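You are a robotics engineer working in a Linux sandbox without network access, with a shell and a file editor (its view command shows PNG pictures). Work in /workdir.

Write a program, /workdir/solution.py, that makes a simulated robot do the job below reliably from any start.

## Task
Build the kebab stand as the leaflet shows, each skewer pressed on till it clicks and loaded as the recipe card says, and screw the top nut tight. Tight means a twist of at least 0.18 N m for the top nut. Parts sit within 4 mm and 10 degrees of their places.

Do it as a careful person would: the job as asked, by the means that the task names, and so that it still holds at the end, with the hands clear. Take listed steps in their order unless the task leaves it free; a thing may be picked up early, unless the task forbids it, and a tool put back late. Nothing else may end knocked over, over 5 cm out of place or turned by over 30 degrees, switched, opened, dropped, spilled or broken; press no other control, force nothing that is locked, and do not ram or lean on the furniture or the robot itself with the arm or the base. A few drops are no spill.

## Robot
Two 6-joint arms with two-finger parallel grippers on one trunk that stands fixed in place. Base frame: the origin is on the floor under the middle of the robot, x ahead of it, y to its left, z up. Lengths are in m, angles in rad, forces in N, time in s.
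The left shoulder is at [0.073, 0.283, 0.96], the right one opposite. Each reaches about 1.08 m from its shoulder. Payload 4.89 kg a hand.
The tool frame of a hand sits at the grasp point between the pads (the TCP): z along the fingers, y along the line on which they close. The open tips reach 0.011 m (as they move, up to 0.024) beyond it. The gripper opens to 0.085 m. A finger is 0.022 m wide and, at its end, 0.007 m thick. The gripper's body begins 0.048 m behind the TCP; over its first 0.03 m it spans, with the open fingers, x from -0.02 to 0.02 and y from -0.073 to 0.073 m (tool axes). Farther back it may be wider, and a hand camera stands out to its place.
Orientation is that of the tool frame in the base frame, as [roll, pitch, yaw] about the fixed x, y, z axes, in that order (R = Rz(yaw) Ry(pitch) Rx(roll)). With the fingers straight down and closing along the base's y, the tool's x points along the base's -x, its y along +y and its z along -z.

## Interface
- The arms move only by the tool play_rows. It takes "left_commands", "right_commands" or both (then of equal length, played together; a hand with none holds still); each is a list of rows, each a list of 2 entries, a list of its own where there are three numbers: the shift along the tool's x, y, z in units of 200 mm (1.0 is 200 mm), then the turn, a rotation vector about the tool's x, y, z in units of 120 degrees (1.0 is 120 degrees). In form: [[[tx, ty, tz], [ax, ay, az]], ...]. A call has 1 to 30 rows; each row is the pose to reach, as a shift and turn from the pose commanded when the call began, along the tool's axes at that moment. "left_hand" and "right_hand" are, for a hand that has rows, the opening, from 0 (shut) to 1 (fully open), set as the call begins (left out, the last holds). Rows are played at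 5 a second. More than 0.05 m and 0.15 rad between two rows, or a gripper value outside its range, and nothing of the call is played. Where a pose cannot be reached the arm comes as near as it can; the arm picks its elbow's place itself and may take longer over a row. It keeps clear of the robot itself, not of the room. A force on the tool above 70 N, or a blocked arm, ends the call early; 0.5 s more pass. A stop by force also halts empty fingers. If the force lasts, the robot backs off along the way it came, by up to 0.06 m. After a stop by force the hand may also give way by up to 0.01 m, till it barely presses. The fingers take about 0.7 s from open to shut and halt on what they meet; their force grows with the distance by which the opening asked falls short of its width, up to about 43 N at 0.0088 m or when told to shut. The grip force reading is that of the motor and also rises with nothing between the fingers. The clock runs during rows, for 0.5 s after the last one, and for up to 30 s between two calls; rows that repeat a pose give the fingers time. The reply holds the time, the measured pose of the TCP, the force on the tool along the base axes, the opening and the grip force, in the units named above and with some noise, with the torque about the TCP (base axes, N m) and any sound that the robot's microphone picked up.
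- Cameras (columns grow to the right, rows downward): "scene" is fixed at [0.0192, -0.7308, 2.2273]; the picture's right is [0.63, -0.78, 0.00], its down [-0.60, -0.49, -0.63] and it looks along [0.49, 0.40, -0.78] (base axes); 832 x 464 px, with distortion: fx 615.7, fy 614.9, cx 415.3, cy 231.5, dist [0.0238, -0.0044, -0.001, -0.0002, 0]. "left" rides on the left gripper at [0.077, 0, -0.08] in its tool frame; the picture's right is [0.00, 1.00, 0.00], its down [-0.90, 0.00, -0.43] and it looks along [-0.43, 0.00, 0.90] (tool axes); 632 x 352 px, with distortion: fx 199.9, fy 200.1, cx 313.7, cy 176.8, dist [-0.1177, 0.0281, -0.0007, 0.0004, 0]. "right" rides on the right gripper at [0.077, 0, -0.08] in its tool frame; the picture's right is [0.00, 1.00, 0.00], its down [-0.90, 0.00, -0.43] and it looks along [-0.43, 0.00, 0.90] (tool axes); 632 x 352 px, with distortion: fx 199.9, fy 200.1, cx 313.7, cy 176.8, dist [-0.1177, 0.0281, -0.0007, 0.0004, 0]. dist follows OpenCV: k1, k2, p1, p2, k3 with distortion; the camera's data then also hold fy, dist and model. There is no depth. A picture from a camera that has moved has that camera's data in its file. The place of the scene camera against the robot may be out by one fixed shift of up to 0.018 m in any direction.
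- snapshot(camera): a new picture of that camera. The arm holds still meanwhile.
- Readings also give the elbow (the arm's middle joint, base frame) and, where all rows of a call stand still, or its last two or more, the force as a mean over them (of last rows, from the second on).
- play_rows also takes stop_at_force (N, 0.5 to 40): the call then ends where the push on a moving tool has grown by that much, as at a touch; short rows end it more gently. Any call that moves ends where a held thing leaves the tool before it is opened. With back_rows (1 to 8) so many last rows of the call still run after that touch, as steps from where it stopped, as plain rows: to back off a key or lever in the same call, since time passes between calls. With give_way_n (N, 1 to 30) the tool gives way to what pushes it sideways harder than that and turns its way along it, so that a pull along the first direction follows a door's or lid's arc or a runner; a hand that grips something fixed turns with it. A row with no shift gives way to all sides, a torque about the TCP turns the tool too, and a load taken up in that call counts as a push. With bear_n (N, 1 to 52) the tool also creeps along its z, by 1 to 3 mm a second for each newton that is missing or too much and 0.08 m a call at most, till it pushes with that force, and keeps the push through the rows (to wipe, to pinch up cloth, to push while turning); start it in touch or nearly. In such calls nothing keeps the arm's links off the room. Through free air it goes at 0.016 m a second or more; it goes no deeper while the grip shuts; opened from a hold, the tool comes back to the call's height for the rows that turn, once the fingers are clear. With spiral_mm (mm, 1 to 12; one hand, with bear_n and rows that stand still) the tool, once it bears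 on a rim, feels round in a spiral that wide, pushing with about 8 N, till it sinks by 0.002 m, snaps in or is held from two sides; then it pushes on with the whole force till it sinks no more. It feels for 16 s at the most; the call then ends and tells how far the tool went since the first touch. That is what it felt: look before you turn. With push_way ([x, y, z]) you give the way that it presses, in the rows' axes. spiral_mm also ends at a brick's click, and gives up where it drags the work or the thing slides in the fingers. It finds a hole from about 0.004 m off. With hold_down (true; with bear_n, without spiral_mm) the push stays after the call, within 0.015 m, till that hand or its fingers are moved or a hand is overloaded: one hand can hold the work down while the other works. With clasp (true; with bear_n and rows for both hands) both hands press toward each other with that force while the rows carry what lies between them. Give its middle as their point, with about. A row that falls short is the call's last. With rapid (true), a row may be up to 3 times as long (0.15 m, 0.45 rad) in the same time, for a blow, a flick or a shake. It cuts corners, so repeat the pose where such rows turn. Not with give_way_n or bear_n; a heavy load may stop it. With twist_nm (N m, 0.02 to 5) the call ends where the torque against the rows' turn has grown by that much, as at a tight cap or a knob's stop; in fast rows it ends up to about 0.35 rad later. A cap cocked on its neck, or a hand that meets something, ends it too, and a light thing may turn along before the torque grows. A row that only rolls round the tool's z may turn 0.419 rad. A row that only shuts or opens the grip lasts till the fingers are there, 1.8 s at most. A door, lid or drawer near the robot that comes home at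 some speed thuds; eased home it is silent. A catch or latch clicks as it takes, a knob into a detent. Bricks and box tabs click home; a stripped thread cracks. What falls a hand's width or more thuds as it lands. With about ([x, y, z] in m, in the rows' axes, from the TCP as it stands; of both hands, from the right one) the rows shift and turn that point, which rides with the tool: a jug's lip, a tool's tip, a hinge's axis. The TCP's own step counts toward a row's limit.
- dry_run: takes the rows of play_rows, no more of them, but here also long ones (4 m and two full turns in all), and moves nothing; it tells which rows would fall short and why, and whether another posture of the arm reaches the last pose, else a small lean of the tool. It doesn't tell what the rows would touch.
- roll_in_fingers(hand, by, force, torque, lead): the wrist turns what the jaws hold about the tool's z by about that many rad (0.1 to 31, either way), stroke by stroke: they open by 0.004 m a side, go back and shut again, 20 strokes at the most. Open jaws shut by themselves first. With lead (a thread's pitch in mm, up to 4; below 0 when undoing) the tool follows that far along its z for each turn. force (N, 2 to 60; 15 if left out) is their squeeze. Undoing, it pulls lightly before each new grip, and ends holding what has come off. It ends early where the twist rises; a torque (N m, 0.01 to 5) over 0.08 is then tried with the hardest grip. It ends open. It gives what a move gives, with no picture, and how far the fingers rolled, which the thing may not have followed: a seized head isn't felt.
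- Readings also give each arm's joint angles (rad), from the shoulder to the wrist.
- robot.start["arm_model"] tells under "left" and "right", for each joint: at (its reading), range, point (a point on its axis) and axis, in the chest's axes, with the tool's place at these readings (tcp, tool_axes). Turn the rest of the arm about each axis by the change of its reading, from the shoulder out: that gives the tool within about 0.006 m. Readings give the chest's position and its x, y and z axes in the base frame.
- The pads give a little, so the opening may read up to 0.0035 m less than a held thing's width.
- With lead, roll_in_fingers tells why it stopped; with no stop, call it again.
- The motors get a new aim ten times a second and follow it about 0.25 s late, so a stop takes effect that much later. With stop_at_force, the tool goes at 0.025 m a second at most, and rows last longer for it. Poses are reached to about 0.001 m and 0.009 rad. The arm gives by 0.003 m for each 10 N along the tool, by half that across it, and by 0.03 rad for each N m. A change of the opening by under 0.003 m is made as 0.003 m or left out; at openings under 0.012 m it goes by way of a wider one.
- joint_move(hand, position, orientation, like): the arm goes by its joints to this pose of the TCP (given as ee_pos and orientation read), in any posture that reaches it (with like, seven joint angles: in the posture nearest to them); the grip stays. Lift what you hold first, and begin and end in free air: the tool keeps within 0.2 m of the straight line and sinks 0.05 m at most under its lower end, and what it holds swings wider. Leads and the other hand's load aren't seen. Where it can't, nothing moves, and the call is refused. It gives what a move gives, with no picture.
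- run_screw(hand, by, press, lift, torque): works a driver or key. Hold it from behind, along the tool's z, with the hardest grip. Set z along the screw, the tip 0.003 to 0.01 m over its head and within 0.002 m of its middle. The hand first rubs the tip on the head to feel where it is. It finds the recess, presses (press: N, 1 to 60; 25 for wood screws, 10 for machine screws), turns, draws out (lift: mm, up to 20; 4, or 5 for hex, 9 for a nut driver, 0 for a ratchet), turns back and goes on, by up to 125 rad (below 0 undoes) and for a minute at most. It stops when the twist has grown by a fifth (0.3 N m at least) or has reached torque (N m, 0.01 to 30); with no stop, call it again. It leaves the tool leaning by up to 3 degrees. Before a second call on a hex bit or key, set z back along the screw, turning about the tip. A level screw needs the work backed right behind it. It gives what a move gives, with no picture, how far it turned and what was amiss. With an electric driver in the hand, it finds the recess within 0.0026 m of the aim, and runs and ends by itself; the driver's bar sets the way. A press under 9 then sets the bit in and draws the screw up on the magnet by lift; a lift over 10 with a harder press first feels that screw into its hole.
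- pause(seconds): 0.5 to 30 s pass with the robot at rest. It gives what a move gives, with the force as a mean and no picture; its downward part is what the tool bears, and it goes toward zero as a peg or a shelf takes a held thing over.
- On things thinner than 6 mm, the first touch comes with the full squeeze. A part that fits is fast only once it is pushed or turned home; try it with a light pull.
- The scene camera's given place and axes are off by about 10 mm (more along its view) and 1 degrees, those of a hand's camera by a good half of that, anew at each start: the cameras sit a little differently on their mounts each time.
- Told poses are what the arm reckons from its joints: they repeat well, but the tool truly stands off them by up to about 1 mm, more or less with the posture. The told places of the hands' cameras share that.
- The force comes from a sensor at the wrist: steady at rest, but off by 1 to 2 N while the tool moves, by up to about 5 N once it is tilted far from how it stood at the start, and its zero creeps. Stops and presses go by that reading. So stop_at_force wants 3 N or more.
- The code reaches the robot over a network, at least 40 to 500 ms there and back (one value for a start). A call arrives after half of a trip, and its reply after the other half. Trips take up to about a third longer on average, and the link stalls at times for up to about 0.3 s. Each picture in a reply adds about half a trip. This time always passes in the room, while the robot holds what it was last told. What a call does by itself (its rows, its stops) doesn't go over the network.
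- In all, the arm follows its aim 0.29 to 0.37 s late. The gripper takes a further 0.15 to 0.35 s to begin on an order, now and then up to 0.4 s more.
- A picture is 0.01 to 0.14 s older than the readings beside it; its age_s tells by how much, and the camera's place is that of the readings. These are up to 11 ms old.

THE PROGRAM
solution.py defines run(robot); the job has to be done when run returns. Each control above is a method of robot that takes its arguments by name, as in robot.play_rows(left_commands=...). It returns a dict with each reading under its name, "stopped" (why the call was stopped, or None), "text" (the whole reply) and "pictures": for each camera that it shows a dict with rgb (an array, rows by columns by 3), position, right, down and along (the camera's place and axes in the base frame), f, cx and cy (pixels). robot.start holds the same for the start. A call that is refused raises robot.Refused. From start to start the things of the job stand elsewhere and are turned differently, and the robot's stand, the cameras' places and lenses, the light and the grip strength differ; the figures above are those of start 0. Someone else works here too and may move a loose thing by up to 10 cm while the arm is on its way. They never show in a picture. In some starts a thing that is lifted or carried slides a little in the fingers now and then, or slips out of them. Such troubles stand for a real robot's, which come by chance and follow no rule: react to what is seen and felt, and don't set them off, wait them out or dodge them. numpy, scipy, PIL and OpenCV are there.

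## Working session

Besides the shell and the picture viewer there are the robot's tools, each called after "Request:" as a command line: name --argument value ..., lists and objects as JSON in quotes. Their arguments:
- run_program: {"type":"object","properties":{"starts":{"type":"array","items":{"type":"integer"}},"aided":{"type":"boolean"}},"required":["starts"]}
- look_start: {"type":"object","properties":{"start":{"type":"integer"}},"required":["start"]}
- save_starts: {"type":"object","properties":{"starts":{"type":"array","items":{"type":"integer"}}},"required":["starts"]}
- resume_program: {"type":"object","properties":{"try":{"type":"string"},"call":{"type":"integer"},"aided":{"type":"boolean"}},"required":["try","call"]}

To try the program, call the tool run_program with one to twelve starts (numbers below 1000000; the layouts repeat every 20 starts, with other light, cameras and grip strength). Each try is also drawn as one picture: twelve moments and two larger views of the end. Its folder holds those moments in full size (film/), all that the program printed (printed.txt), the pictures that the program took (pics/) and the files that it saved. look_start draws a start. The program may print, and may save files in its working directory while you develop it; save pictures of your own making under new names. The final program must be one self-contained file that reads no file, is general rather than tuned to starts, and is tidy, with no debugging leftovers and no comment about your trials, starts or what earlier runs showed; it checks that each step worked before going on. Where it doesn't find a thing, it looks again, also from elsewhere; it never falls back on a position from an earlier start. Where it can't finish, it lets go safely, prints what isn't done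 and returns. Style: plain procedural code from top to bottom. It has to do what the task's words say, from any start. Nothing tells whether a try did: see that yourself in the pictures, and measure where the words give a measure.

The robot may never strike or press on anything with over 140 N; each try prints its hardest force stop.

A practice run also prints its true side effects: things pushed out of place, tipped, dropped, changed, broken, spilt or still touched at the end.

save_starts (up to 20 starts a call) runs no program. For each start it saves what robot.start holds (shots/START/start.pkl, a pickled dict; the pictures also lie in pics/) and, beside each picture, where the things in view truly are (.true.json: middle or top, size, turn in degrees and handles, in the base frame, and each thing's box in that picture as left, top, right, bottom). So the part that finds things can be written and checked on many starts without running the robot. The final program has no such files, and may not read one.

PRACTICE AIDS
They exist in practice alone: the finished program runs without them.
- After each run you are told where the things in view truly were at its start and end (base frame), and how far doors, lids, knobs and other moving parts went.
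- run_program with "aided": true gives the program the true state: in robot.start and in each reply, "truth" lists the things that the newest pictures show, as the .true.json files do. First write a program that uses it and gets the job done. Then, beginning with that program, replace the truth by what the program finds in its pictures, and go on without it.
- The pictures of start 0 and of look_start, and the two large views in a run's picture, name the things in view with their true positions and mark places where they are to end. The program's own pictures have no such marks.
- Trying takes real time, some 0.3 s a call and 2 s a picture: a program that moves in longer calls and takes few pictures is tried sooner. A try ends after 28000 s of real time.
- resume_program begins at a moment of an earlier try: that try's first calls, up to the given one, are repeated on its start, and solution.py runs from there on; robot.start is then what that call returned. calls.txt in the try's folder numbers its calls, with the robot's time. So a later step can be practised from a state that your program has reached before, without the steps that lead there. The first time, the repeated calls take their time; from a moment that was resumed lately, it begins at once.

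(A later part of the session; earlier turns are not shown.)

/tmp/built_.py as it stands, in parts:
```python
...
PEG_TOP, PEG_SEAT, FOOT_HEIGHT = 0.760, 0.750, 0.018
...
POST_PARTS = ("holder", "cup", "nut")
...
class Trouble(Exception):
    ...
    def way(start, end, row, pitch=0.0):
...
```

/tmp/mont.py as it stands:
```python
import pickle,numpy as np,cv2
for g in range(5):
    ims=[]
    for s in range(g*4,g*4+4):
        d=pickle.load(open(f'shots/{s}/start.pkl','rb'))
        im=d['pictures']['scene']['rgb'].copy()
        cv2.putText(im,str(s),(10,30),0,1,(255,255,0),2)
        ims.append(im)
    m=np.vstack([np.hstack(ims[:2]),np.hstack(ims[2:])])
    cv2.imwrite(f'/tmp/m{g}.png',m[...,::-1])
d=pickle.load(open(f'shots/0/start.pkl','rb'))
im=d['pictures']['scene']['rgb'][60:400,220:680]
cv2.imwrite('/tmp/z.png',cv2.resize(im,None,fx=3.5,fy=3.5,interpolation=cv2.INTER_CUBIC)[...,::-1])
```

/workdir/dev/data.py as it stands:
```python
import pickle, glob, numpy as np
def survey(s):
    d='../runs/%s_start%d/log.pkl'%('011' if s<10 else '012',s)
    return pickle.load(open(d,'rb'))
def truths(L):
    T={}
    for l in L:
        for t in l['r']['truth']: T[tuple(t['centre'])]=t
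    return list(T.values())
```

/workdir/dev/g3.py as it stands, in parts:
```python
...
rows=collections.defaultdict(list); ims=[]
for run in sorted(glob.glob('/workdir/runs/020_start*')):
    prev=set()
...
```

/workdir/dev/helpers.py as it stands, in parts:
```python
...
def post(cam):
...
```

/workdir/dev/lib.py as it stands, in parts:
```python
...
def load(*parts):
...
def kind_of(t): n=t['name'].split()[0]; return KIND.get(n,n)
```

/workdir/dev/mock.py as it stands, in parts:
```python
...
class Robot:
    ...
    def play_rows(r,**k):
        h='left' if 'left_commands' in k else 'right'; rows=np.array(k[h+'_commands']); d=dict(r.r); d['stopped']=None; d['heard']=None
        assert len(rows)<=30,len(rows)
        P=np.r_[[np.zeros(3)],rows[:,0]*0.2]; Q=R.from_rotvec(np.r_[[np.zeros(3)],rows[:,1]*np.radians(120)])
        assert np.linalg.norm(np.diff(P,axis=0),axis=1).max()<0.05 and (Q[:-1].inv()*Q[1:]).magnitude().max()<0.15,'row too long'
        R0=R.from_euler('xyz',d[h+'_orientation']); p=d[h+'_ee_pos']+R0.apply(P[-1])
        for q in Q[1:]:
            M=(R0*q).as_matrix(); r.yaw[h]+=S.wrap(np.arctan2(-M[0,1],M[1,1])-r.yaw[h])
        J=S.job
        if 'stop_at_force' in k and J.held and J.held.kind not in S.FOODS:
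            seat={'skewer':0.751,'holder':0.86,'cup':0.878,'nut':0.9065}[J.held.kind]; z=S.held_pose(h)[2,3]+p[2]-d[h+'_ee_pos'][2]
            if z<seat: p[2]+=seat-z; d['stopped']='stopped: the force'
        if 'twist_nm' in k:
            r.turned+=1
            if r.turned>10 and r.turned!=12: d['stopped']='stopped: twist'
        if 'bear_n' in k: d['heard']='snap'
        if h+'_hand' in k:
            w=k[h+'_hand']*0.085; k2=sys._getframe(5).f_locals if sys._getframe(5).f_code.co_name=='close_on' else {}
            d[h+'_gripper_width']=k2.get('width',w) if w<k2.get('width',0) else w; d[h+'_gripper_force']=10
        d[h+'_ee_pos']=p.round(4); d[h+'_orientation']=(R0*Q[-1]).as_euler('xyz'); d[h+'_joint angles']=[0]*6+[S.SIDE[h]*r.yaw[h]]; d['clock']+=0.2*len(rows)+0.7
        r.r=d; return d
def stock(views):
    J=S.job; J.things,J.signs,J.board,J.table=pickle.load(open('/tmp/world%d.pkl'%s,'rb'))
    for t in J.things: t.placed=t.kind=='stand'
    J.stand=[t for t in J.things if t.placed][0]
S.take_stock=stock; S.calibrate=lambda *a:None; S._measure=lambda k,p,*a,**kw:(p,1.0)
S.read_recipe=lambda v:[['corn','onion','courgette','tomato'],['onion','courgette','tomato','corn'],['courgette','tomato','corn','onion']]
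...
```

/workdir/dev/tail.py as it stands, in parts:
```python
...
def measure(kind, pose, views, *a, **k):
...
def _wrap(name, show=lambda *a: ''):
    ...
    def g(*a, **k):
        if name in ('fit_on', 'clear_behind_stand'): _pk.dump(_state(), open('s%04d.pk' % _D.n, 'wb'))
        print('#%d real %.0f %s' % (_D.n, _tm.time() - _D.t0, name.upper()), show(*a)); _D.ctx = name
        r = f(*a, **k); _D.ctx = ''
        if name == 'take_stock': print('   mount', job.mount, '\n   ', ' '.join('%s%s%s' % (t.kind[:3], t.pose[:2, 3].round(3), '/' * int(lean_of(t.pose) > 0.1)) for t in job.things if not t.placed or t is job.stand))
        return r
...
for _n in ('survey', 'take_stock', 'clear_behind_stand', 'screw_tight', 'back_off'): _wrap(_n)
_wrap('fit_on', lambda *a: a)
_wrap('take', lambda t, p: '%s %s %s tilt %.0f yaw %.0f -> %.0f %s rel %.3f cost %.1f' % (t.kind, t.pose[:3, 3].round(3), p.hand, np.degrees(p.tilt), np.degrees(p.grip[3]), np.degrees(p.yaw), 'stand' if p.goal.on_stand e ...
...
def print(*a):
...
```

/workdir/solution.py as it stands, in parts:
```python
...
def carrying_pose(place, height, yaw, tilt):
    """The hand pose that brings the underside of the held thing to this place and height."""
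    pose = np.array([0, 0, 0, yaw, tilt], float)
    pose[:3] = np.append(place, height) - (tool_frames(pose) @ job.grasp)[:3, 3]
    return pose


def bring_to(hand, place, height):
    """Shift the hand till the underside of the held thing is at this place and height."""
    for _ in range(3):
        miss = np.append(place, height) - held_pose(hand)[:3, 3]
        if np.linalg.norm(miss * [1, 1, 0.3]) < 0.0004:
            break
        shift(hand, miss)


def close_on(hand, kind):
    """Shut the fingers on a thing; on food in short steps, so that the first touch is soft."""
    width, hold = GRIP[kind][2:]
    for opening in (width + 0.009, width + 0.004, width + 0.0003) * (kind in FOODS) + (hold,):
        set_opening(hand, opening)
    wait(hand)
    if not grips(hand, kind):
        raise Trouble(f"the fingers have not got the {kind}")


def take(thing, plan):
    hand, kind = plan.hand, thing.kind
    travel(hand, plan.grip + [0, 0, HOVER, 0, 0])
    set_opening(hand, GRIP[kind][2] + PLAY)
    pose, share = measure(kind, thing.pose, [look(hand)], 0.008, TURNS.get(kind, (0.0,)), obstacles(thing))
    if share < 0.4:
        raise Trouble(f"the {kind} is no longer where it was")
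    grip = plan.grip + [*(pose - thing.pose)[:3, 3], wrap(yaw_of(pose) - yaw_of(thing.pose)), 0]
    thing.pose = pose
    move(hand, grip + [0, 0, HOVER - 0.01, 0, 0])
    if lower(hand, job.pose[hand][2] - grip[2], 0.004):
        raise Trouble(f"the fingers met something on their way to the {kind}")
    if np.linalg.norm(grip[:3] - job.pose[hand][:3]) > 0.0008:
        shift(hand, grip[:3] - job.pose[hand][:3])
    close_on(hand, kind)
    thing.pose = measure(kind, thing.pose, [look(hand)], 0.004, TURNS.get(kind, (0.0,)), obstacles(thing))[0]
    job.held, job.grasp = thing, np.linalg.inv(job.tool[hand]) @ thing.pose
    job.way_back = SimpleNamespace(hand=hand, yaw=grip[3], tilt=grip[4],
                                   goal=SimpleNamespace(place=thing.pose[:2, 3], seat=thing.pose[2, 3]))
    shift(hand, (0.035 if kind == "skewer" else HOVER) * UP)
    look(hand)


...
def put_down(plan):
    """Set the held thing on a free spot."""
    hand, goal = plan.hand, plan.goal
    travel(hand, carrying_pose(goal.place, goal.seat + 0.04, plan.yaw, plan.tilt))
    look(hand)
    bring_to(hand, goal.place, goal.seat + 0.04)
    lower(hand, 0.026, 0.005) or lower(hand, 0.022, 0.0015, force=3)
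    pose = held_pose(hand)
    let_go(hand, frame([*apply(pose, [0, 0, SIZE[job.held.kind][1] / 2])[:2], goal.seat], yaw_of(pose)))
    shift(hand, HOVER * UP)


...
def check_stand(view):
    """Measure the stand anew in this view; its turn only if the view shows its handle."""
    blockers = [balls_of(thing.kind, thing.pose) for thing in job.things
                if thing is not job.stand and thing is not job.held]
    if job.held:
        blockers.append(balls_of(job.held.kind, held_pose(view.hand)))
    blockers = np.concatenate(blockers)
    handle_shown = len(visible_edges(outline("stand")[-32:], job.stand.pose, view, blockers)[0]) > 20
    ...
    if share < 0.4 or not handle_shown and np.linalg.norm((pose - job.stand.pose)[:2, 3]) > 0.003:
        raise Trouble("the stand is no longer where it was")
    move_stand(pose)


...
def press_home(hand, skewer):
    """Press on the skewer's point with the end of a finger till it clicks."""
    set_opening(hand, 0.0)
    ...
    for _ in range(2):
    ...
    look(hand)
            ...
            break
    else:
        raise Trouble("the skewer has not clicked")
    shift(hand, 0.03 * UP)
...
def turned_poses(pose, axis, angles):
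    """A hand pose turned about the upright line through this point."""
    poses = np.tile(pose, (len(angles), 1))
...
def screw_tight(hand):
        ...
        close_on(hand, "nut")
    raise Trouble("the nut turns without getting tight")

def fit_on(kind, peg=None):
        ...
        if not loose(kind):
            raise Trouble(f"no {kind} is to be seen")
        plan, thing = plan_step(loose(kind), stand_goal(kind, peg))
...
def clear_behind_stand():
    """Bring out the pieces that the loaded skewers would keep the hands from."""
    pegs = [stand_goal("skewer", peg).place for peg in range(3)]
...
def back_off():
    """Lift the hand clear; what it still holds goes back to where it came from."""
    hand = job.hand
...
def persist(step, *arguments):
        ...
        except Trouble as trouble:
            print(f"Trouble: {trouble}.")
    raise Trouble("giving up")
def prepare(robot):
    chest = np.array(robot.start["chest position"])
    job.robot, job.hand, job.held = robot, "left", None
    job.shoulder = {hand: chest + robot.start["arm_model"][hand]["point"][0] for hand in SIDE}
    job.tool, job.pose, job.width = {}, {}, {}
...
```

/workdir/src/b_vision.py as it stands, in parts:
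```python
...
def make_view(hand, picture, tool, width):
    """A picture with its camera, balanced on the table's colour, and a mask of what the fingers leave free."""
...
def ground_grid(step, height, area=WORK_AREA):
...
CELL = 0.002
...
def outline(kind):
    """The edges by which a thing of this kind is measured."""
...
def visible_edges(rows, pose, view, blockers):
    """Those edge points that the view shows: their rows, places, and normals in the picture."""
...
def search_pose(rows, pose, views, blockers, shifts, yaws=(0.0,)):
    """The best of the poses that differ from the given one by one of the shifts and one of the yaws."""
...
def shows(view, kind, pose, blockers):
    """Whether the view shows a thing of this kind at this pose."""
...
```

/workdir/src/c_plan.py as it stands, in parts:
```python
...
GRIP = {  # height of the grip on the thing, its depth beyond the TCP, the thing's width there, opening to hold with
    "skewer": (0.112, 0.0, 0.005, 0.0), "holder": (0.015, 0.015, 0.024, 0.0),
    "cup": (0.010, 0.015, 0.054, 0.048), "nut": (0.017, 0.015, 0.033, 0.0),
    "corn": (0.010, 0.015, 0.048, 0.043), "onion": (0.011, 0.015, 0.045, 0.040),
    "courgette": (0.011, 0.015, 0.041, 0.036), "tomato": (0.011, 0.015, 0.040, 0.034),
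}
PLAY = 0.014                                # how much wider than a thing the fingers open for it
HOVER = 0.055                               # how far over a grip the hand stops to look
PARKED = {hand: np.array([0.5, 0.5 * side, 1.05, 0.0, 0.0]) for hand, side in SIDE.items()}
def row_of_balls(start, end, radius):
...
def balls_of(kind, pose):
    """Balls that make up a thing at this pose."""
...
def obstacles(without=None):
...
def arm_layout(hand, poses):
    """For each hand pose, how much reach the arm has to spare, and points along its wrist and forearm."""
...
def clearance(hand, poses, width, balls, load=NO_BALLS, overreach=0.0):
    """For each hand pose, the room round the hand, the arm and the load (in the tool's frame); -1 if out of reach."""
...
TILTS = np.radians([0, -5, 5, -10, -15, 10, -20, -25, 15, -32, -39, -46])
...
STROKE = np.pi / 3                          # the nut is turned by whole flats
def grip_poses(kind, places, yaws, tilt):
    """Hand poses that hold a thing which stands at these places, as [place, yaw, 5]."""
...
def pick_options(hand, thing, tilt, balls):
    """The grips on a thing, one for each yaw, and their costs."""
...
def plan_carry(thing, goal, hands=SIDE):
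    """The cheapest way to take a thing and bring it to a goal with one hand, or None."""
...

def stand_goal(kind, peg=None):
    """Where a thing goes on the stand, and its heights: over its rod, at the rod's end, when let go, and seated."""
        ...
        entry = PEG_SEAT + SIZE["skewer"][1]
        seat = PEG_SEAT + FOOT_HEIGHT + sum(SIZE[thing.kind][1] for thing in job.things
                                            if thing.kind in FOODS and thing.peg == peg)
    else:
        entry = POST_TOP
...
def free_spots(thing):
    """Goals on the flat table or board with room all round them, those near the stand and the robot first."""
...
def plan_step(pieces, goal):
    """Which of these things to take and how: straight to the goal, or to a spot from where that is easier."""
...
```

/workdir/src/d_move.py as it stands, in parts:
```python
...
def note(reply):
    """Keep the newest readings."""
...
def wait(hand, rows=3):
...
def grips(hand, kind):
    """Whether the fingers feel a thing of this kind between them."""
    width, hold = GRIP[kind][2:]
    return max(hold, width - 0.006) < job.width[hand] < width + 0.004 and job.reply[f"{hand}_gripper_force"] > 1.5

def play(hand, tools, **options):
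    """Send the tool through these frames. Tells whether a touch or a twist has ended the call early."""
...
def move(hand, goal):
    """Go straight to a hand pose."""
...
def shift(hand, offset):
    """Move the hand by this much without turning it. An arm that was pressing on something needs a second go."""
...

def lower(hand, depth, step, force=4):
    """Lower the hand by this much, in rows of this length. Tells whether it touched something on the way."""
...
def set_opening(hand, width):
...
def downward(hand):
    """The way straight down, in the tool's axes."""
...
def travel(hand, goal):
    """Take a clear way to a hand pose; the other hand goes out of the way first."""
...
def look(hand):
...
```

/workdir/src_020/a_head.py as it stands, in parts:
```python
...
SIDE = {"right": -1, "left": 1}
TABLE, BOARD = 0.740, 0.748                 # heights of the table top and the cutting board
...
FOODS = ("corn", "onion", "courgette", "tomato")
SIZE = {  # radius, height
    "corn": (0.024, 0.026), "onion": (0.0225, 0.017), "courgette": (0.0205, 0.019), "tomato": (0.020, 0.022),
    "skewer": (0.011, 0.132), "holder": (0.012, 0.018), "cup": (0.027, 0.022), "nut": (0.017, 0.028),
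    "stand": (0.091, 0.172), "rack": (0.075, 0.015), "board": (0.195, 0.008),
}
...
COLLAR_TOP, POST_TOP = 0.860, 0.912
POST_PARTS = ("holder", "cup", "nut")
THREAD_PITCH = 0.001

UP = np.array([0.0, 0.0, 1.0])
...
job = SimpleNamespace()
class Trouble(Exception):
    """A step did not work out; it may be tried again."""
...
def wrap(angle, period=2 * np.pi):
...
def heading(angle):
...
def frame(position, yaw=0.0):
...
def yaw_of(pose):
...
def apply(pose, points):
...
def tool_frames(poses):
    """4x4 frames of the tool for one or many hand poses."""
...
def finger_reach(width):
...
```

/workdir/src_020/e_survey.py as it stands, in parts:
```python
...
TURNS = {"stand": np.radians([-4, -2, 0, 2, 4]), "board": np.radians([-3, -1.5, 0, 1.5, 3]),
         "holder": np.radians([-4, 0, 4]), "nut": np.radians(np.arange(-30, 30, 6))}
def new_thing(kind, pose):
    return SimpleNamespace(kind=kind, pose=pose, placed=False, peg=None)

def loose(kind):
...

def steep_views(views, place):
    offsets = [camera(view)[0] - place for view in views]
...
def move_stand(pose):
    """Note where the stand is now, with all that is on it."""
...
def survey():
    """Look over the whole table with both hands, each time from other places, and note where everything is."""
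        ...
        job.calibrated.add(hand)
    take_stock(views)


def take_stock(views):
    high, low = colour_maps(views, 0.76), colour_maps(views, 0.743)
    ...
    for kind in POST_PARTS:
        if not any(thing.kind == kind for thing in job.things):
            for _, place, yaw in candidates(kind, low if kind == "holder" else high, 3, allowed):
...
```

```bash
cd /workdir/dev; cat > g4.py <<'EOF'
from lib import *
S=load(); J=S.job
def view_of(d):
    vars(J).update(d['job']); return S.make_view(d['hand'],d['pic'],d['tool'],d['width'])
out={'take':[],'thread':[]}
for run in sorted(glob.glob('/workdir/runs/'+(sys.argv[1] if len(sys.argv)>1 else '020')+'_start*')):
    for f in sorted(glob.glob(run+'/v*.pk')):
        d=pickle.load(open(f,'rb')); h=d['job'].get('held')
        if not h or h.kind!='skewer' or d['ctx'] not in out: continue
        v=view_of(d); p=d['tool']@J.grasp
        drops=np.arange(-0.004,0.04,0.001)
        q=S.search_pose(S.outline('skewer'),p,[v],S.obstacles(),-np.outer(drops,S.UP))
        tr=[t for t in d['truth'] or [] if kind_of(t)=='skewer' and np.linalg.norm(np.subtract(t['centre'][:2],p[:2,3]))<0.01]
        out[d['ctx']].append('%s:%d %.0f%s'%(run.split('start')[1],d['n'],(p[2,3]-q[2,3])*1000,'(%.0f)'%((p[2,3]+0.066-tr[0]['centre'][2])*1000) if tr else ''))
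for k,v in out.items(): print(k,', '.join(v))
EOF
OMP_NUM_THREADS=1 python3 g4.py
```

```text
take 0:81 -1, 0:187 0, 1:56 0, 1:90 -1, 1:121 1(-0), 10:57 -1, 10:88 -1, 10:120 1(-0), 15:56 0, 15:89 -1(0), 15:119 1(0), 2:56 -1(-0), 2:87 0(0), 2:117 -1(1), 3:56 -1, 3:89 -1, 3:121 0(0), 4:56 0, 4:88 -1, 4:121 1(-0), 5:81 -1, 5:115 0, 6:57 35, 6:160 28, 6:225 -1(-0), 7:56 0, 7:89 -1, 7:120 -1(-0), 8:57 0, 8:89 0, 8:120 2(0), 9:56 -1, 9:91 0, 9:125 0(-0)
thread 0:85 3, 0:191 1, 1:62 0, 1:95 0, 1:123 1(0), 10:62 -1, 10:92 -1, 10:122 33(0), 15:61 0(0), 15:92 0(0), 15:121 3(0), 2:60 -2, 2:91 0, 2:119 35(-0), 3:60 -1(-1), 3:93 -1(0), 3:123 -2(0), 4:60 29, 4:93 -1, 4:124 0(-0), 5:86 -1, 5:118 0, 6:61 10, 6:164 7, 6:228 -1(1), 7:61 -2, 7:93 0, 7:122 32(0), 8:61 -4, 8:93 -1, 8:122 1(0), 9:61 -2, 9:95 1, 9:127 34(-0)
```

```bash
cd /workdir; python3 - <<'EOF'
def sub(path, old, new):
    s=open(path).read(); assert s.count(old)==1,(path,old,s.count(old)); open(path,'w').write(s.replace(old,new))
D='src/d_move.py'; E='src/e_survey.py'
sub(D,'''    width, hold = GRIP[kind][2:]
    return max(hold, width - 0.006) < job.width[hand] < width + 0.004 and job.reply[f"{hand}_gripper_force"] > 1.5''',
'''    width, force = GRIP[kind][2], job.reply[f"{hand}_gripper_force"]
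    return max(width - 0.006, 0.002) < job.width[hand] < width + 0.004 and force > 1.5''')
sub(D,'''def lower(hand, depth, step, force=4):''','''def rise_to(hand, height):
    """Go straight up to this height, or as far as the arm reaches."""
    rises = np.arange(0, height - job.pose[hand][2] + 0.002, 0.002)
    spare = arm_layout(hand, job.pose[hand] + np.outer(rises, [0, 0, 1, 0, 0]))[0]
    if np.any(spare > -0.006):
        shift(hand, rises[spare > -0.006][-1] * UP)


def lower(hand, depth, step, force=4):''')
sub(E,'''def steep_views(views, place):''','''def on_stand(kind, peg=None):
    return next((thing for thing in job.things if thing.placed and (thing.kind, thing.peg) == (kind, peg)), None)


def steep_views(views, place):''')
sub(E,'''    take_stock(views)

''','''    take_stock(views)
    return views

''')
sub(E,"    return SimpleNamespace(kind=kind, pose=pose, placed=False, peg=None)","    return SimpleNamespace(kind=kind, pose=pose, placed=False, peg=None, plan=None)")
sub(E,'''        if not any(thing.kind == kind for thing in job.things):''','''        if not on_stand(kind):''')
EOF
cat > src/f_steps.py <<'EOF'


# ---------------------------------------------------------------- taking and putting down

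def held_pose(hand):
    return job.tool[hand] @ job.grasp


def carrying_pose(place, height, yaw, tilt):
    """The hand pose that brings the underside of the held thing to this place and height."""
    pose = np.array([0, 0, 0, yaw, tilt], float)
    pose[:3] = np.append(place, height) - (tool_frames(pose) @ job.grasp)[:3, 3]
    return pose


def bring_to(hand, place, height):
    """Shift the hand till the underside of the held thing is at this place and height."""
    for _ in range(3):
        miss = np.append(place, height) - held_pose(hand)[:3, 3]
        if np.linalg.norm(miss * [1, 1, 0.3]) < 0.0004:
            break
        shift(hand, miss)


def note_slide(hand, depth):
    """Note that the held thing hangs this much lower in the fingers."""
    job.grasp = np.linalg.inv(job.tool[hand]) @ frame(-depth * UP) @ held_pose(hand)


def close_on(hand, kind):
    set_opening(hand, GRIP[kind][3])
    wait(hand)
    if not grips(hand, kind):
        raise Trouble(f"the fingers have not got the {kind}")


def grip(thing, hand, planned, hover=HOVER):
    """Look at a thing from close over it, and shut the fingers on it."""
    kind, turns = thing.kind, TURNS.get(thing.kind, (0.0,))
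    travel(hand, planned + [0, 0, hover, 0, 0])
    set_opening(hand, GRIP[kind][2] + PLAY)
    pose, share = measure(kind, thing.pose, [look(hand)], 0.008, turns, obstacles(thing))
    if share < 0.4:
        raise Trouble(f"the {kind} is no longer where it was")
    aim = planned + [*(pose - thing.pose)[:3, 3], wrap(yaw_of(pose) - yaw_of(thing.pose)), 0]
    move(hand, aim + [0, 0, hover - 0.005, 0, 0])
    if lower(hand, job.pose[hand][2] - aim[2], 0.004):
        raise Trouble(f"the fingers met something on their way to the {kind}")
    if np.linalg.norm(aim[:3] - job.pose[hand][:3]) > 0.0008:
        shift(hand, aim[:3] - job.pose[hand][:3])
    close_on(hand, kind)
    thing.pose = measure(kind, pose, [look(hand)], 0.004, turns, obstacles(thing))[0]
    job.grasp = np.linalg.inv(job.tool[hand]) @ thing.pose


def take(thing, plan):
    """Grip a thing and lift it."""
    hand = plan.hand
    grip(thing, hand, plan.grip)
    job.held, thing.plan = thing, plan
    job.way_back = SimpleNamespace(hand=hand, yaw=job.pose[hand][3], tilt=plan.tilt,
                                   goal=SimpleNamespace(place=thing.pose[:2, 3], seat=thing.pose[2, 3]))
    shift(hand, (0.04 if thing.kind == "skewer" else HOVER) * UP)
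    view = look(hand)
    if thing.kind == "skewer":
        slides = np.outer(np.arange(-0.003, 0.043, 0.001), -UP)
        seen = search_pose(outline("skewer"), held_pose(hand), [view], obstacles(), slides)
        slide = held_pose(hand)[2, 3] - seen[2, 3]
        if slide > 0.009:
            lower(hand, 0.046 - slide, 0.0015, force=3)
            let_go(hand, thing.pose)
            raise Trouble("the skewer has slid down in the fingers")


def let_go(hand, pose):
    """Open the fingers a little, and note where the held thing comes to rest."""
    thing, job.held = job.held, None
    thing.pose = pose
    set_opening(hand, GRIP[thing.kind][2] + PLAY)


def put_down(plan):
    """Set the held thing on a free spot."""
    hand, goal = plan.hand, plan.goal
    travel(hand, carrying_pose(goal.place, goal.seat + 0.04, plan.yaw, plan.tilt))
    bring_to(hand, goal.place, goal.seat + 0.04)
    if not lower(hand, 0.026, 0.004):
        lower(hand, 0.022, 0.0015, force=3)
    pose = held_pose(hand)
    let_go(hand, frame([*apply(pose, [0, 0, SIZE[job.held.kind][1] / 2])[:2], goal.seat], yaw_of(pose)))
    rise_to(hand, job.pose[hand][2] + HOVER)


def fetch(kind, peg=None):
    """Take a thing of this kind in a grip in which it can go on the stand, if need be by way of a free spot."""
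    for _ in range(4):
        if not loose(kind):
            raise Trouble(f"no {kind} is to be seen")
        plan, thing = plan_step(loose(kind), stand_goal(kind, peg))
        take(thing, plan)
        if plan.goal.on_stand:
            return thing
        put_down(plan)
    raise Trouble(f"no grip brings the {kind} to the stand")


def clear_behind_stand():
    """Bring out the pieces that the loaded skewers would keep the hands from."""
    pegs = [stand_goal("skewer", peg).place for peg in range(3)]
    loaded = np.concatenate([row_of_balls((*place, TABLE), (*place, COLLAR_TOP), 0.024) for place in pegs])
    for thing in [thing for kind in FOODS for thing in loose(kind)]:
        balls = np.concatenate([obstacles(thing), loaded])
        if any(np.sum(pick_options(hand, thing, tilt, balls)[1] < 1.5) > 1 for tilt in TILTS for hand in SIDE):
            continue
        plan = next(filter(None, (plan_carry(thing, spot) for spot in free_spots(thing)[:10])), None)
        if plan:
            take(thing, plan)
            put_down(plan)


# ---------------------------------------------------------------- putting things on the stand

FEELERS = np.concatenate([[(0, 0, 0), (0.005, 0, 0), (0, 0, 0)],        # the second one surely meets the rim
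                          0.0015 * heading(np.radians([0, 180, 90, 270])),
                          0.0026 * heading(np.radians([45, 225, 135, 315]))])[:, :2]


def check_stand(view):
    """Measure the stand anew in this view; its turn only if the view shows its handle."""
    blockers = [balls_of(thing.kind, held_pose(view.hand) if thing is job.held else thing.pose)
                for thing in job.things if thing is not job.stand]
    blockers = np.concatenate(blockers)
    handle_shown = len(visible_edges(outline("stand")[-32:], job.stand.pose, view, blockers)[0]) > 20
    turns = TURNS["stand"] if handle_shown else (0.0,)
    pose, share = measure("stand", job.stand.pose, [view], 0.006, turns, blockers)
    if share < 0.4 or not handle_shown and np.linalg.norm((pose - job.stand.pose)[:2, 3]) > 0.003:
        raise Trouble("the stand is no longer where it was")
    move_stand(pose)


def bring_over_rod(thing):
    """Carry the held thing to its rod or peg, and tell its goal as measured from there."""
    plan, hand = thing.plan, thing.plan.hand
    travel(hand, carrying_pose(plan.goal.place, plan.goal.hover, plan.yaw, plan.tilt))
    check_stand(look(hand))
    goal = stand_goal(thing.kind, plan.goal.peg)
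    if thing.kind == "holder":
        turn = wrap(goal.yaw - yaw_of(held_pose(hand)), 2 * np.pi / 3)
        move(hand, carrying_pose(goal.place, goal.hover, job.pose[hand][3] + turn, plan.tilt))
    return goal


def thread(thing, goal):
    """Lower the held thing on to its rod or peg, feeling round for the hole. Tells whether it came to rest."""
    hand, rim, height = thing.plan.hand, goal.entry, goal.hover
    for offset in FEELERS:
        bring_to(hand, goal.place + offset, height)
        touched = lower(hand, height - rim + 0.014, 0.0015)
        height = held_pose(hand)[2, 3]
        if height < rim - (0.003 if thing.kind == "nut" else 0.006):
            note_slide(hand, rim - goal.entry)
            return touched
        rim, height = max(rim, height), height + 0.014
        shift(hand, 0.014 * UP)
    raise Trouble(f"the {thing.kind} does not go on")


def leave_on_stand(thing, goal):
    """Open the fingers, and rise over the thing and its rod."""
    hand, pose = thing.plan.hand, held_pose(thing.plan.hand)
    job.held = None
    thing.pose = frame([*(pose[:2, 3] if thing.kind == "skewer" else goal.place), goal.seat], yaw_of(pose))
    thing.placed, thing.peg = True, goal.peg
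    set_opening(hand, GRIP[thing.kind][2] + PLAY)
    rise_to(hand, max(goal.entry, goal.seat + SIZE[thing.kind][1]) + 0.036)


def fit_skewer(peg):
    if not on_stand("skewer", peg):
        skewer = fetch("skewer", peg)
        goal = bring_over_rod(skewer)
        job.clicked = False
        thread(skewer, goal)
        leave_on_stand(skewer, goal)
    press_home(on_stand("skewer", peg))


def press_home(skewer):
    """Press on the skewer's point with the end of a finger till it clicks."""
    hand, pose = skewer.plan.hand, np.array([0, 0, 0, skewer.plan.yaw, skewer.plan.tilt])
    point, finger_end = apply(skewer.pose, [0, 0, SIZE["skewer"][1] + 0.008]), [0, 0.0035, finger_reach(0.0)]
    pose[:3] = point - apply(tool_frames(pose), finger_end)
    set_opening(hand, 0.0)
    travel(hand, pose)
    shift(hand, point - apply(job.tool[hand], finger_end))
    if not lower(hand, 0.016, 0.0015):
        skewer.placed = False
        raise Trouble("the skewer does not stand on its peg")
    for force in (15, 25, 35, 45, 52):
        if not job.clicked:
            play(hand, np.array([job.tool[hand]] * 6), bear_n=force, push_way=downward(hand))
    rise_to(hand, job.pose[hand][2] + 0.02)
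    if not job.clicked:
        raise Trouble("the skewer has not clicked")
    set_opening(hand, 0.04)


def fit_piece(kind, peg=None):
    """Slide a piece of food down its skewer, or the holder or the cup down the post."""
    thing = fetch(kind, peg)
    hand, goal, seated = thing.plan.hand, bring_over_rod(thing), False
    try:
        touched = thread(thing, goal)
        if kind in FOODS and not touched:
            lower(hand, held_pose(hand)[2, 3] - thing.plan.release, 0.005)
        elif kind not in FOODS:
            seated = touched or lower(hand, held_pose(hand)[2, 3] - goal.seat - 0.01, 0.003)
            seated = seated or lower(hand, 0.016, 0.0015)
            if held_pose(hand)[2, 3] > goal.seat + 0.012:
                raise Trouble(f"the {kind} does not go all the way down")
    except Trouble:
        if job.held:            # else it has left the fingers over its rod, and may well have found its place
            raise
    leave_on_stand(thing, goal)
    if not seated and not shows(look(hand), kind, thing.pose, obstacles(thing)):
        look_again_for(thing)


def look_again_for(thing):
    """Make sure from other places that a thing sits on the stand."""
    job.things.remove(thing)
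    if not any(shows(view, thing.kind, thing.pose, obstacles()) for view in steep_views(survey(), thing.pose[:3, 3])):
        raise Trouble(f"the {thing.kind} is not in its place")
    job.things.append(thing)


def turned_poses(pose, axis, angles):
    """A hand pose turned about the upright line through this point."""
    poses = np.tile(pose, (len(angles), 1))
    poses[:, :3] = axis + Rotation.from_rotvec(np.outer(angles, UP)).apply(pose[:3] - axis)
    poses[:, 3] += angles
    return poses


def turn_about_nut(hand, angle, row, pitch=0.0, **options):
    """Turn the hand about the nut's axis, in rows of about this angle. Tells whether a twist has stopped it."""
    angles = np.linspace(0, angle, min(2 + int(abs(angle) / row), 30))[1:]
    helix = np.array([frame(share * pitch / (2 * np.pi) * UP, share) for share in np.append(angles, angle)])
    return play(hand, held_pose(hand) @ helix @ np.linalg.inv(job.grasp), **options)


def screw_tight(nut):
    """Run the gripped nut down its thread stroke by stroke, then press down on it and pull it tight."""
    hand, width, step = nut.plan.hand, GRIP["nut"][2], STROKE / 4
    home = job.pose[hand][3]
    poses = turned_poses(job.pose[hand], held_pose(hand)[:3, 3], step * np.arange(-9, 10))
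    free = clearance(hand, poses, width + PLAY, obstacles(nut)) > 0.002
    first = home - step * max(np.argmin(np.append(free[8::-1], False)), 4)
    last = min(home + step * np.argmin(np.append(free[10:], False)), first + 10 * step)
    snug, turned = False, 0.0
    while turned < 20 * np.pi:
        start, pressing = job.pose[hand][3], snug
        if pressing:
            press = dict(bear_n=12, push_way=downward(hand))
            play(hand, np.array([job.tool[hand]] * 6), **press)
            if turn_about_nut(hand, max(first - start, -0.45), 0.016, twist_nm=0.28, **press):
                return
        snug = not pressing and turn_about_nut(hand, first - start, 0.1, THREAD_PITCH, twist_nm=0.1)
        stroke = job.pose[hand][3] - start
        turned -= stroke
        nut.pose = nut.pose @ frame(stroke * THREAD_PITCH / (2 * np.pi) * UP, stroke)
        set_opening(hand, width + PLAY)
        turn_about_nut(hand, STROKE * ((last - job.pose[hand][3] + 0.1) // STROKE), 0.12)
        if pressing:
            bring_to(hand, nut.pose[:2, 3], nut.pose[2, 3])
        close_on(hand, "nut")
    raise Trouble("the nut turns without getting tight")


def fit_nut():
    nut = on_stand("nut")
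    if nut:
        yaw = nut.plan.yaw + wrap(yaw_of(nut.pose) + STROKE / 2 - nut.plan.yaw, STROKE)
        grip(nut, nut.plan.hand, grip_poses("nut", [nut.pose[:3, 3]], [yaw], nut.plan.tilt)[0, 0], hover=0.03)
    else:
        nut = fetch("nut")
        thread(nut, bring_over_rod(nut))
        job.held, nut.placed, nut.pose = None, True, held_pose(nut.plan.hand)
    screw_tight(nut)
    leave_on_stand(nut, stand_goal("nut"))


# ---------------------------------------------------------------- the job

def back_off():
    """Lift the hand clear; what it still holds goes back to where it came from."""
    hand = job.hand
    if job.held:
        if np.linalg.norm((held_pose(hand) - job.stand.pose)[:2, 3]) < SIZE["stand"][0]:
            rise_to(hand, job.pose[hand][2] + stand_goal(job.held.kind).hover - held_pose(hand)[2, 3])
        put_down(job.way_back)
    elif job.pose[hand][2] < 0.96:
        set_opening(hand, min(job.width[hand] + PLAY, 0.085))
        rise_to(hand, 0.96)


def persist(step, *arguments):
    """Do a step; after a trouble, back off, look over the table again and try once more."""
    for attempt in range(ATTEMPTS):
        try:
            if attempt:
                back_off()
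                if step is not survey:
                    survey()
            return step(*arguments)
        except Trouble as trouble:
            print(f"Trouble: {trouble}.")
            last_trouble = trouble
    raise last_trouble


def prepare(robot):
    chest = np.array(robot.start["chest position"])
    job.robot, job.hand, job.held, job.clicked = robot, "right", None, False
    job.shoulder = {hand: chest + robot.start["arm_model"][hand]["point"][0] for hand in SIDE}
    job.tool, job.pose, job.width = {}, {}, {}
    job.mount, job.casts = {hand: np.zeros(6) for hand in SIDE}, {hand: [] for hand in SIDE}
    job.calibrated, job.surveys, job.card_looks = set(), 0, 0
    job.board, job.signs = frame([0, 0, TABLE]), ground_grid(CELL, TABLE)[-1]
    job.stand, job.things = new_thing("stand", frame([0, 0, TABLE])), []
    job.stand.placed = True
    note(robot.start)


def withdraw():
    """Let go of whatever is still held, and take the hand out of the way."""
    for _ in range(3):
        try:
            back_off()
            return travel(job.hand, PARKED[job.hand])
        except Trouble as trouble:
            print(f"Trouble: {trouble}.")


def run(robot):
    prepare(robot)
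    try:
        persist(travel, "left", PARKED["left"])
        persist(survey)
        persist(learn_recipe)
        persist(clear_behind_stand)
        for peg in range(3):
            persist(fit_skewer, peg)
        for layer in zip(*job.recipe):
            for peg, kind in enumerate(layer):
                persist(fit_piece, kind, peg)
        persist(fit_piece, "holder")
        persist(fit_piece, "cup")
        persist(fit_nut)
    except Trouble as trouble:
        count = sum(thing.placed and thing is not job.stand for thing in job.things)
        print(f"Not done: {trouble}. {count} of the 18 things are on the stand, and the nut is not tight.")
    withdraw()
EOF
sed -i 's/^THREAD_PITCH = 0.001$/THREAD_PITCH = 0.001\nATTEMPTS = 8                                # for each step of the job/' src/a_head.py
python3 - <<'EOF'
s=open('/workdir/dev/tail.py').read()
s=s.replace("if name in ('fit_on', 'clear_behind_stand')","if name.startswith(('fit_', 'clear_'))")
s=s.replace("_wrap('fit_on', lambda *a: a)","for _n in ('fit_piece', 'fit_skewer', 'fit_nut'): _wrap(_n, lambda *a: a)\n_wrap('look_again_for')")
open('/workdir/dev/tail.py','w').write(s)
EOF
sed -n 1,45p src/e_survey.py | grep -n "def survey" 
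```

```text
(no output)
```

```bash
cd /workdir; python3 - <<'EOF'
def sub(path, old, new):
    s=open(path).read(); assert s.count(old)==1,(path,old,s.count(old)); open(path,'w').write(s.replace(old,new))
def block(path, first, last, new):
    s=open(path).read(); i=s.index(first); j=s.index(last,i); open(path,'w').write(s[:i]+new+s[j:])
F='src/f_steps.py'; E='src/e_survey.py'; C='src/c_plan.py'
sub(F,'''        raise Trouble(f"the {kind} is no longer where it was")''','''        thing.placed = False
        raise Trouble(f"the {kind} is no longer where it was")''')
sub(F,'''    view = look(hand)
    if thing.kind == "skewer":
''','''    if thing.kind == "skewer":
''')
sub(F,'held_pose(hand), [view], obstacles(), slides)','held_pose(hand), [look(hand)], obstacles(), slides)')
block(F,'def thread(thing, goal):','def press_home','''def feel_for_hole(thing, goal):
    """Lower the held thing on to its rod or peg, feeling round for the hole. Tells whether it came to rest."""
    hand, rim, height = thing.plan.hand, goal.entry, goal.hover
    for offset in FEELERS:
        bring_to(hand, goal.place + offset, height)
        touched = lower(hand, height - rim + 0.014, 0.0015)
        height = held_pose(hand)[2, 3]
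        if height < rim - (0.003 if thing.kind == "nut" else 0.006):
            note_slide(hand, rim - goal.entry)
            return touched
        rim, height = max(rim, height), height + 0.014
        shift(hand, 0.014 * UP)
    raise Trouble(f"the {thing.kind} does not go on")


def thread(thing):
    """Bring the held thing on to its rod or peg, and note it as placed. Tells whether it will go no lower."""
    goal, job.clicked = bring_over_rod(thing), False
    try:
        touched = feel_for_hole(thing, goal)
    except Trouble:
        if job.held:
            raise
        touched = True          # it fell right over its rod; whether it has found its place is checked afterwards
    job.held, thing.placed, thing.peg = None, True, goal.peg
    thing.pose = frame([*goal.place, goal.seat], yaw_of(held_pose(thing.plan.hand)))
    return touched


def leave_on_stand(thing):
    """Open the fingers, and rise over the thing and its rod."""
    set_opening(thing.plan.hand, GRIP[thing.kind][2] + PLAY)
    rise_to(thing.plan.hand, max(thing.plan.goal.entry, thing.pose[2, 3] + SIZE[thing.kind][1]) + 0.036)


def fit_skewer(peg):
    if not stack(peg):
        skewer = fetch("skewer", peg)
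        thread(skewer)
        leave_on_stand(skewer)
    press_home(stack(peg)[0])


''')
block(F,'def fit_piece(','def turned_poses','''def fit_food(kind, peg, layer):
    if len(stack(peg)) <= layer:
        piece = fetch(kind, peg)
        if not thread(piece):
            lower(piece.plan.hand, held_pose(piece.plan.hand)[2, 3] - piece.plan.release, 0.005)
        leave_on_stand(piece)
        make_sure_of(piece)


def fit_on_post(kind):
    """Slide the holder or the cup down the post till it is felt to sit."""
    if len(stack(None)) <= POST_PARTS.index(kind):
        part = fetch(kind)
        hand, seat = part.plan.hand, part.plan.goal.seat
        felt = thread(part) or lower(hand, held_pose(hand)[2, 3] - seat - 0.01, 0.003) or lower(hand, 0.016, 0.0015)
        felt = felt and grips(hand, kind)
        if felt and held_pose(hand)[2, 3] > seat + 0.012:
            job.held, part.placed = part, False
            raise Trouble(f"the {kind} does not go all the way down")
        leave_on_stand(part)
        if not felt:
            make_sure_of(part)


def make_sure_of(thing):
    """See that a thing has come to rest in its place on the stand, if need be from all round."""
    if not shows(look(thing.plan.hand), thing.kind, thing.pose, obstacles(thing)):
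        thing.placed = False
        views = steep_views(survey(), thing.pose[:3, 3])
        if not any(shows(view, thing.kind, thing.pose, obstacles()) for view in views):
            raise Trouble(f"the {thing.kind} is not in its place")
        thing.placed = True
        job.things.append(thing)


''')
block(F,'def fit_nut():','# ------','''def fit_nut():
    nut = stack(None)[-1]
    if nut.kind == "nut":
        yaw = nut.plan.yaw + wrap(yaw_of(nut.pose) + STROKE / 2 - nut.plan.yaw, STROKE)
        grip(nut, nut.plan.hand, grip_poses("nut", [nut.pose[:3, 3]], [yaw], nut.plan.tilt)[0, 0], hover=0.03)
    else:
        nut = fetch("nut")
        thread(nut)
        nut.pose = held_pose(nut.plan.hand)
        close_on(nut.plan.hand, "nut")
    screw_tight(nut)
    leave_on_stand(nut)


''')
sub(F,'robot, "right", None, False','robot, "left", None, False')
sub(F,'persist(travel, "left", PARKED["left"])','persist(travel, "right", PARKED["right"])')
sub(F,'''        for layer in zip(*job.recipe):
            for peg, kind in enumerate(layer):
                persist(fit_piece, kind, peg)
        persist(fit_piece, "holder")
        persist(fit_piece, "cup")
''','''        for layer, peg in itertools.product((1, 2, 3, 4), range(3)):
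            persist(fit_food, job.recipe[peg][layer - 1], peg, layer)
        persist(fit_on_post, "holder")
        persist(fit_on_post, "cup")
''')
sub(E,'''def on_stand(kind, peg=None):
    return next((thing for thing in job.things if thing.placed and (thing.kind, thing.peg) == (kind, peg)), None)


''','')
sub(E,'''        if not on_stand(kind):''','''        if len(stack(None)) <= POST_PARTS.index(kind):''')
sub(C,'''def stand_goal(kind, peg=None):''','''def stack(peg):
    """What is on a peg, or with None on the post, from the bottom up."""
    things = [thing for thing in job.things if thing.placed and thing.peg == peg and thing is not job.stand]
    return sorted(things, key=lambda thing: thing.pose[2, 3])


def stand_goal(kind, peg=None):''')
sub(C,'''        seat = PEG_SEAT + FOOT_HEIGHT + sum(SIZE[thing.kind][1] for thing in job.things
                                            if thing.kind in FOODS and thing.peg == peg)
''','''        seat = PEG_SEAT + FOOT_HEIGHT + sum(SIZE[thing.kind][1] for thing in stack(peg)[1:])
''')
T='dev/tail.py'
sub(T,"for _n in ('fit_piece', 'fit_skewer', 'fit_nut'): _wrap(_n, lambda *a: a)\n_wrap('look_again_for')","for _n in ('fit_food', 'fit_on_post', 'fit_skewer', 'fit_nut'): _wrap(_n, lambda *a: a)")
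M='dev/mock.py'
sub(M,"""k2=sys._getframe(5).f_locals if sys._getframe(5).f_code.co_name=='close_on' else {}""","""k2={'width':S.GRIP[sys._getframe(5).f_locals['kind']][2]} if sys._getframe(5).f_code.co_name=='close_on' else {}""")
sub(M,"if 'stop_at_force' in k and J.held and J.held.kind not in S.FOODS:\n            seat={'skewer':0.751,'holder':0.86,'cup':0.878,'nut':0.9065}[J.held.kind]",
 "kind={0.005:'skewer',0.024:'holder',0.054:'cup',0.033:'nut'}.get(d[h+'_gripper_width'])\n        if 'stop_at_force' in k and d[h+'_gripper_width']==0: d['stopped']='stopped: the force'\n        if 'stop_at_force' in k and kind:\n            seat={'skewer':0.751,'holder':0.86,'cup':0.878,'nut':0.9065}[kind]")
sub(M,"S.take_stock=stock;","S.take_stock=stock; S.shows=lambda *a:True; S.search_pose=lambda r,p,*a:p;")
sub(M,"for t in J.things: t.placed=t.kind=='stand'","for t in J.things: t.placed=t.kind=='stand'; t.peg=None")
EOF
./build.sh dev; ls /tmp/world*.pkl | head -3; for s in 4 15; do OMP_NUM_THREADS=1 python3 dev/mock.py $s 14; grep -c Trouble /tmp/mock/log.txt; done
```

```text
1581 solution.py
/tmp/world0.pkl
/tmp/world1.pkl
/tmp/world10.pkl
    r = func(a, **kwargs)
    result = _quantile(arr,
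                       quantiles=q,
    ...<2 lines>...
                       out=out,
                       weights=wgt)
    slices_having_nans = np.isnan(arr[-1, ...])
                                  ~~~^^^^^^^^^
IndexError: index -1 is out of bounds for axis 0 with size 0

END real 28 
#256 CRASH IndexError('index -1 is out of bounds for axis 0 with size 0')
#256 END real 28 
1
    r = func(a, **kwargs)
    result = _quantile(arr,
                       quantiles=q,
    ...<2 lines>...
                       out=out,
                       weights=wgt)
    slices_having_nans = np.isnan(arr[-1, ...])
                                  ~~~^^^^^^^^^
IndexError: index -1 is out of bounds for axis 0 with size 0

END real 13 
#273 CRASH IndexError('index -1 is out of bounds for axis 0 with size 0')
#273 END real 13 
1
```

```bash
cd /workdir; grep -B12 -A30 Trouble /tmp/mock/log.txt | cut -c1-160 | grep -v nix | head -50
```

```text
  #221 t404 r  [0.9435 0.054  0.776 ] F [0.0, 0.0, 0.0] Tz 0.0 w 0.041 10  
  #222 measure courgette q1.00 moved [0. 0. 0.] 0.0 no truth
  #226 held courgette in bring_over_rod: no truth
  #226 measure stand q1.00 moved [0. 0. 0.] 0.0 no truth
  #227 t415 r stop=4 [ 0.9117 -0.2289  0.896 ] F [0.0, 0.0, 0.0] Tz 0.0 w 0.041 10  
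  #228 t417 r stop=4 [ 0.9117 -0.2289  0.8706] F [0.0, 0.0, 0.0] Tz 0.0 w 0.041 10  
  #229 t418 r hand=0.647 [ 0.9117 -0.2289  0.8706] F [0.0, 0.0, 0.0] Tz 0.0 w 0.055 10  
#231 real 12 FIT_FOOD ('tomato', 2, 2)
#231 real 12 TAKE tomato [0.877 0.347 0.74 ] left tilt -25 yaw 120 -> 120 stand rel 0.843 cost 2.3
  #234 t432 l hand=0.635 [0.8738 0.3525 0.823 ] F [0.0, 0.0, 0.0] Tz 0.0 w 0.054 10  
  #235 measure tomato q1.00 moved [0. 0. 0.] 0.0 no truth
  #237 t437 l stop=4 [0.8738 0.3525 0.906 ] F [0.0, 0.0, 0.0] Tz 0.0 w 0.054 10 STOP  the force 
Trouble: the fingers met something on their way to the tomato. #237
#237 real 12 BACK_OFF 
  #238 t438 l hand=0.8 [0.8738 0.3525 0.906 ] F [0.0, 0.0, 0.0] Tz 0.0 w 0.068 10  
#239 real 12 SURVEY 
  #240 t440 l hand=1.0 [0.8738 0.3525 0.96  ] F [0.0, 0.0, 0.0] Tz 0.0 w 0.085 10  
  #255 t471 r hand=1.0 [ 0.5  -0.5   1.05] F [0.0, 0.0, 0.0] Tz 0.0 w 0.085 10  
CRASH IndexError('index -1 is out of bounds for axis 0 with size 0')
 Traceback (most recent call last):
  File "/workdir/solution.py", line 1563, in run
    try: _run(_Proxy(robot))
         ~~~~^^^^^^^^^^^^^^^
  File "/workdir/solution.py", line 1480, in run
    persist(fit_food, job.recipe[peg][layer - 1], peg, layer)
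    ~~~~~~~^^^^^^^^^^^^^^^^^^^^^^^^^^^^^^^^^^^^^^^^^^^^^^^^^^
  File "/workdir/solution.py", line 1439, in persist
    survey()
    ~~~~~~^^
  File "/workdir/solution.py", line 1549, in g
    r = f(*a, **k); _D.ctx = ''
  File "/workdir/solution.py", line 1065, in survey
    views.append(look(hand))
                 ~~~~^^^^^^
  File "/workdir/solution.py", line 1529, in look
    view = make_view(hand, pic, job.tool[hand], job.width[hand]); _D.views += 1
  File "/workdir/solution.py", line 138, in make_view
    table = np.median(colours[redness < np.percentile(redness, 10) + 0.15], 0)
                                        ~~~~~~~~~~~~~^^^^^^^^^^^^^
```

```bash
cd /workdir; python3 - <<'EOF'
def sub(path, old, new):
    s=open(path).read(); assert s.count(old)==1,(path,old,s.count(old)); open(path,'w').write(s.replace(old,new))
M='dev/mock.py'
sub(M,".get(d[h+'_gripper_width'])",".get(d[h+'_gripper_width']) if d[h+'_gripper_force']>9 else None")
sub(M,"d[h+'_gripper_force']=10","d[h+'_gripper_force']=10 if k2 else 0")
EOF
for s in 4 15; do OMP_NUM_THREADS=1 python3 dev/mock.py $s 8; grep -c Trouble /tmp/mock/log.txt; done
```

```text
  #467 t950 r hand=0.553 [ 0.7475 -0.0162  0.9347] F [0.0, 0.0, 0.0] Tz 0.0 w 0.047 0  
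  #469 t955 r hand=0.0 [ 0.7475 -0.0162  0.9347] F [0.0, 0.0, 0.0] Tz 0.0 w 0.033 10  
  #470 t956 r  [ 0.7475 -0.0162  0.9347] F [0.0, 0.0, 0.0] Tz 0.0 w 0.033 10  
  #471 t958 r bear=12 push= [ 0.7475 -0.0162  0.9347] F [0.0, 0.0, 0.0] Tz 0.0 w 0.033 10  snap
  #472 t965 r twist=0.28 bear=12 push= [ 0.7475 -0.0162  0.9347] F [0.0, 0.0, 0.0] Tz 0.0 w 0.033 10 STOP  twist snap
  #473 t966 r hand=0.553 [ 0.7475 -0.0162  0.9347] F [0.0, 0.0, 0.0] Tz 0.0 w 0.047 0  
#474 real 47 BACK_OFF 
END real 47 
#475 END real 47 
0
  #540 t1046 r hand=0.553 [ 0.9178 -0.1689  0.9361] F [0.0, 0.0, 0.0] Tz 0.0 w 0.047 0  
  #542 t1051 r hand=0.0 [ 0.9174 -0.1733  0.9361] F [0.0, 0.0, 0.0] Tz 0.0 w 0.033 10  
  #543 t1052 r  [ 0.9174 -0.1733  0.9361] F [0.0, 0.0, 0.0] Tz 0.0 w 0.033 10  
  #544 t1054 r bear=12 push= [ 0.9174 -0.1733  0.9361] F [0.0, 0.0, 0.0] Tz 0.0 w 0.033 10  snap
  #545 t1061 r twist=0.28 bear=12 push= [ 0.9166 -0.1724  0.9361] F [0.0, 0.0, 0.0] Tz 0.0 w 0.033 10 STOP  twist snap
  #546 t1062 r hand=0.553 [ 0.9166 -0.1724  0.9361] F [0.0, 0.0, 0.0] Tz 0.0 w 0.047 0  
#547 real 28 BACK_OFF 
END real 28 
#548 END real 28 
0
```

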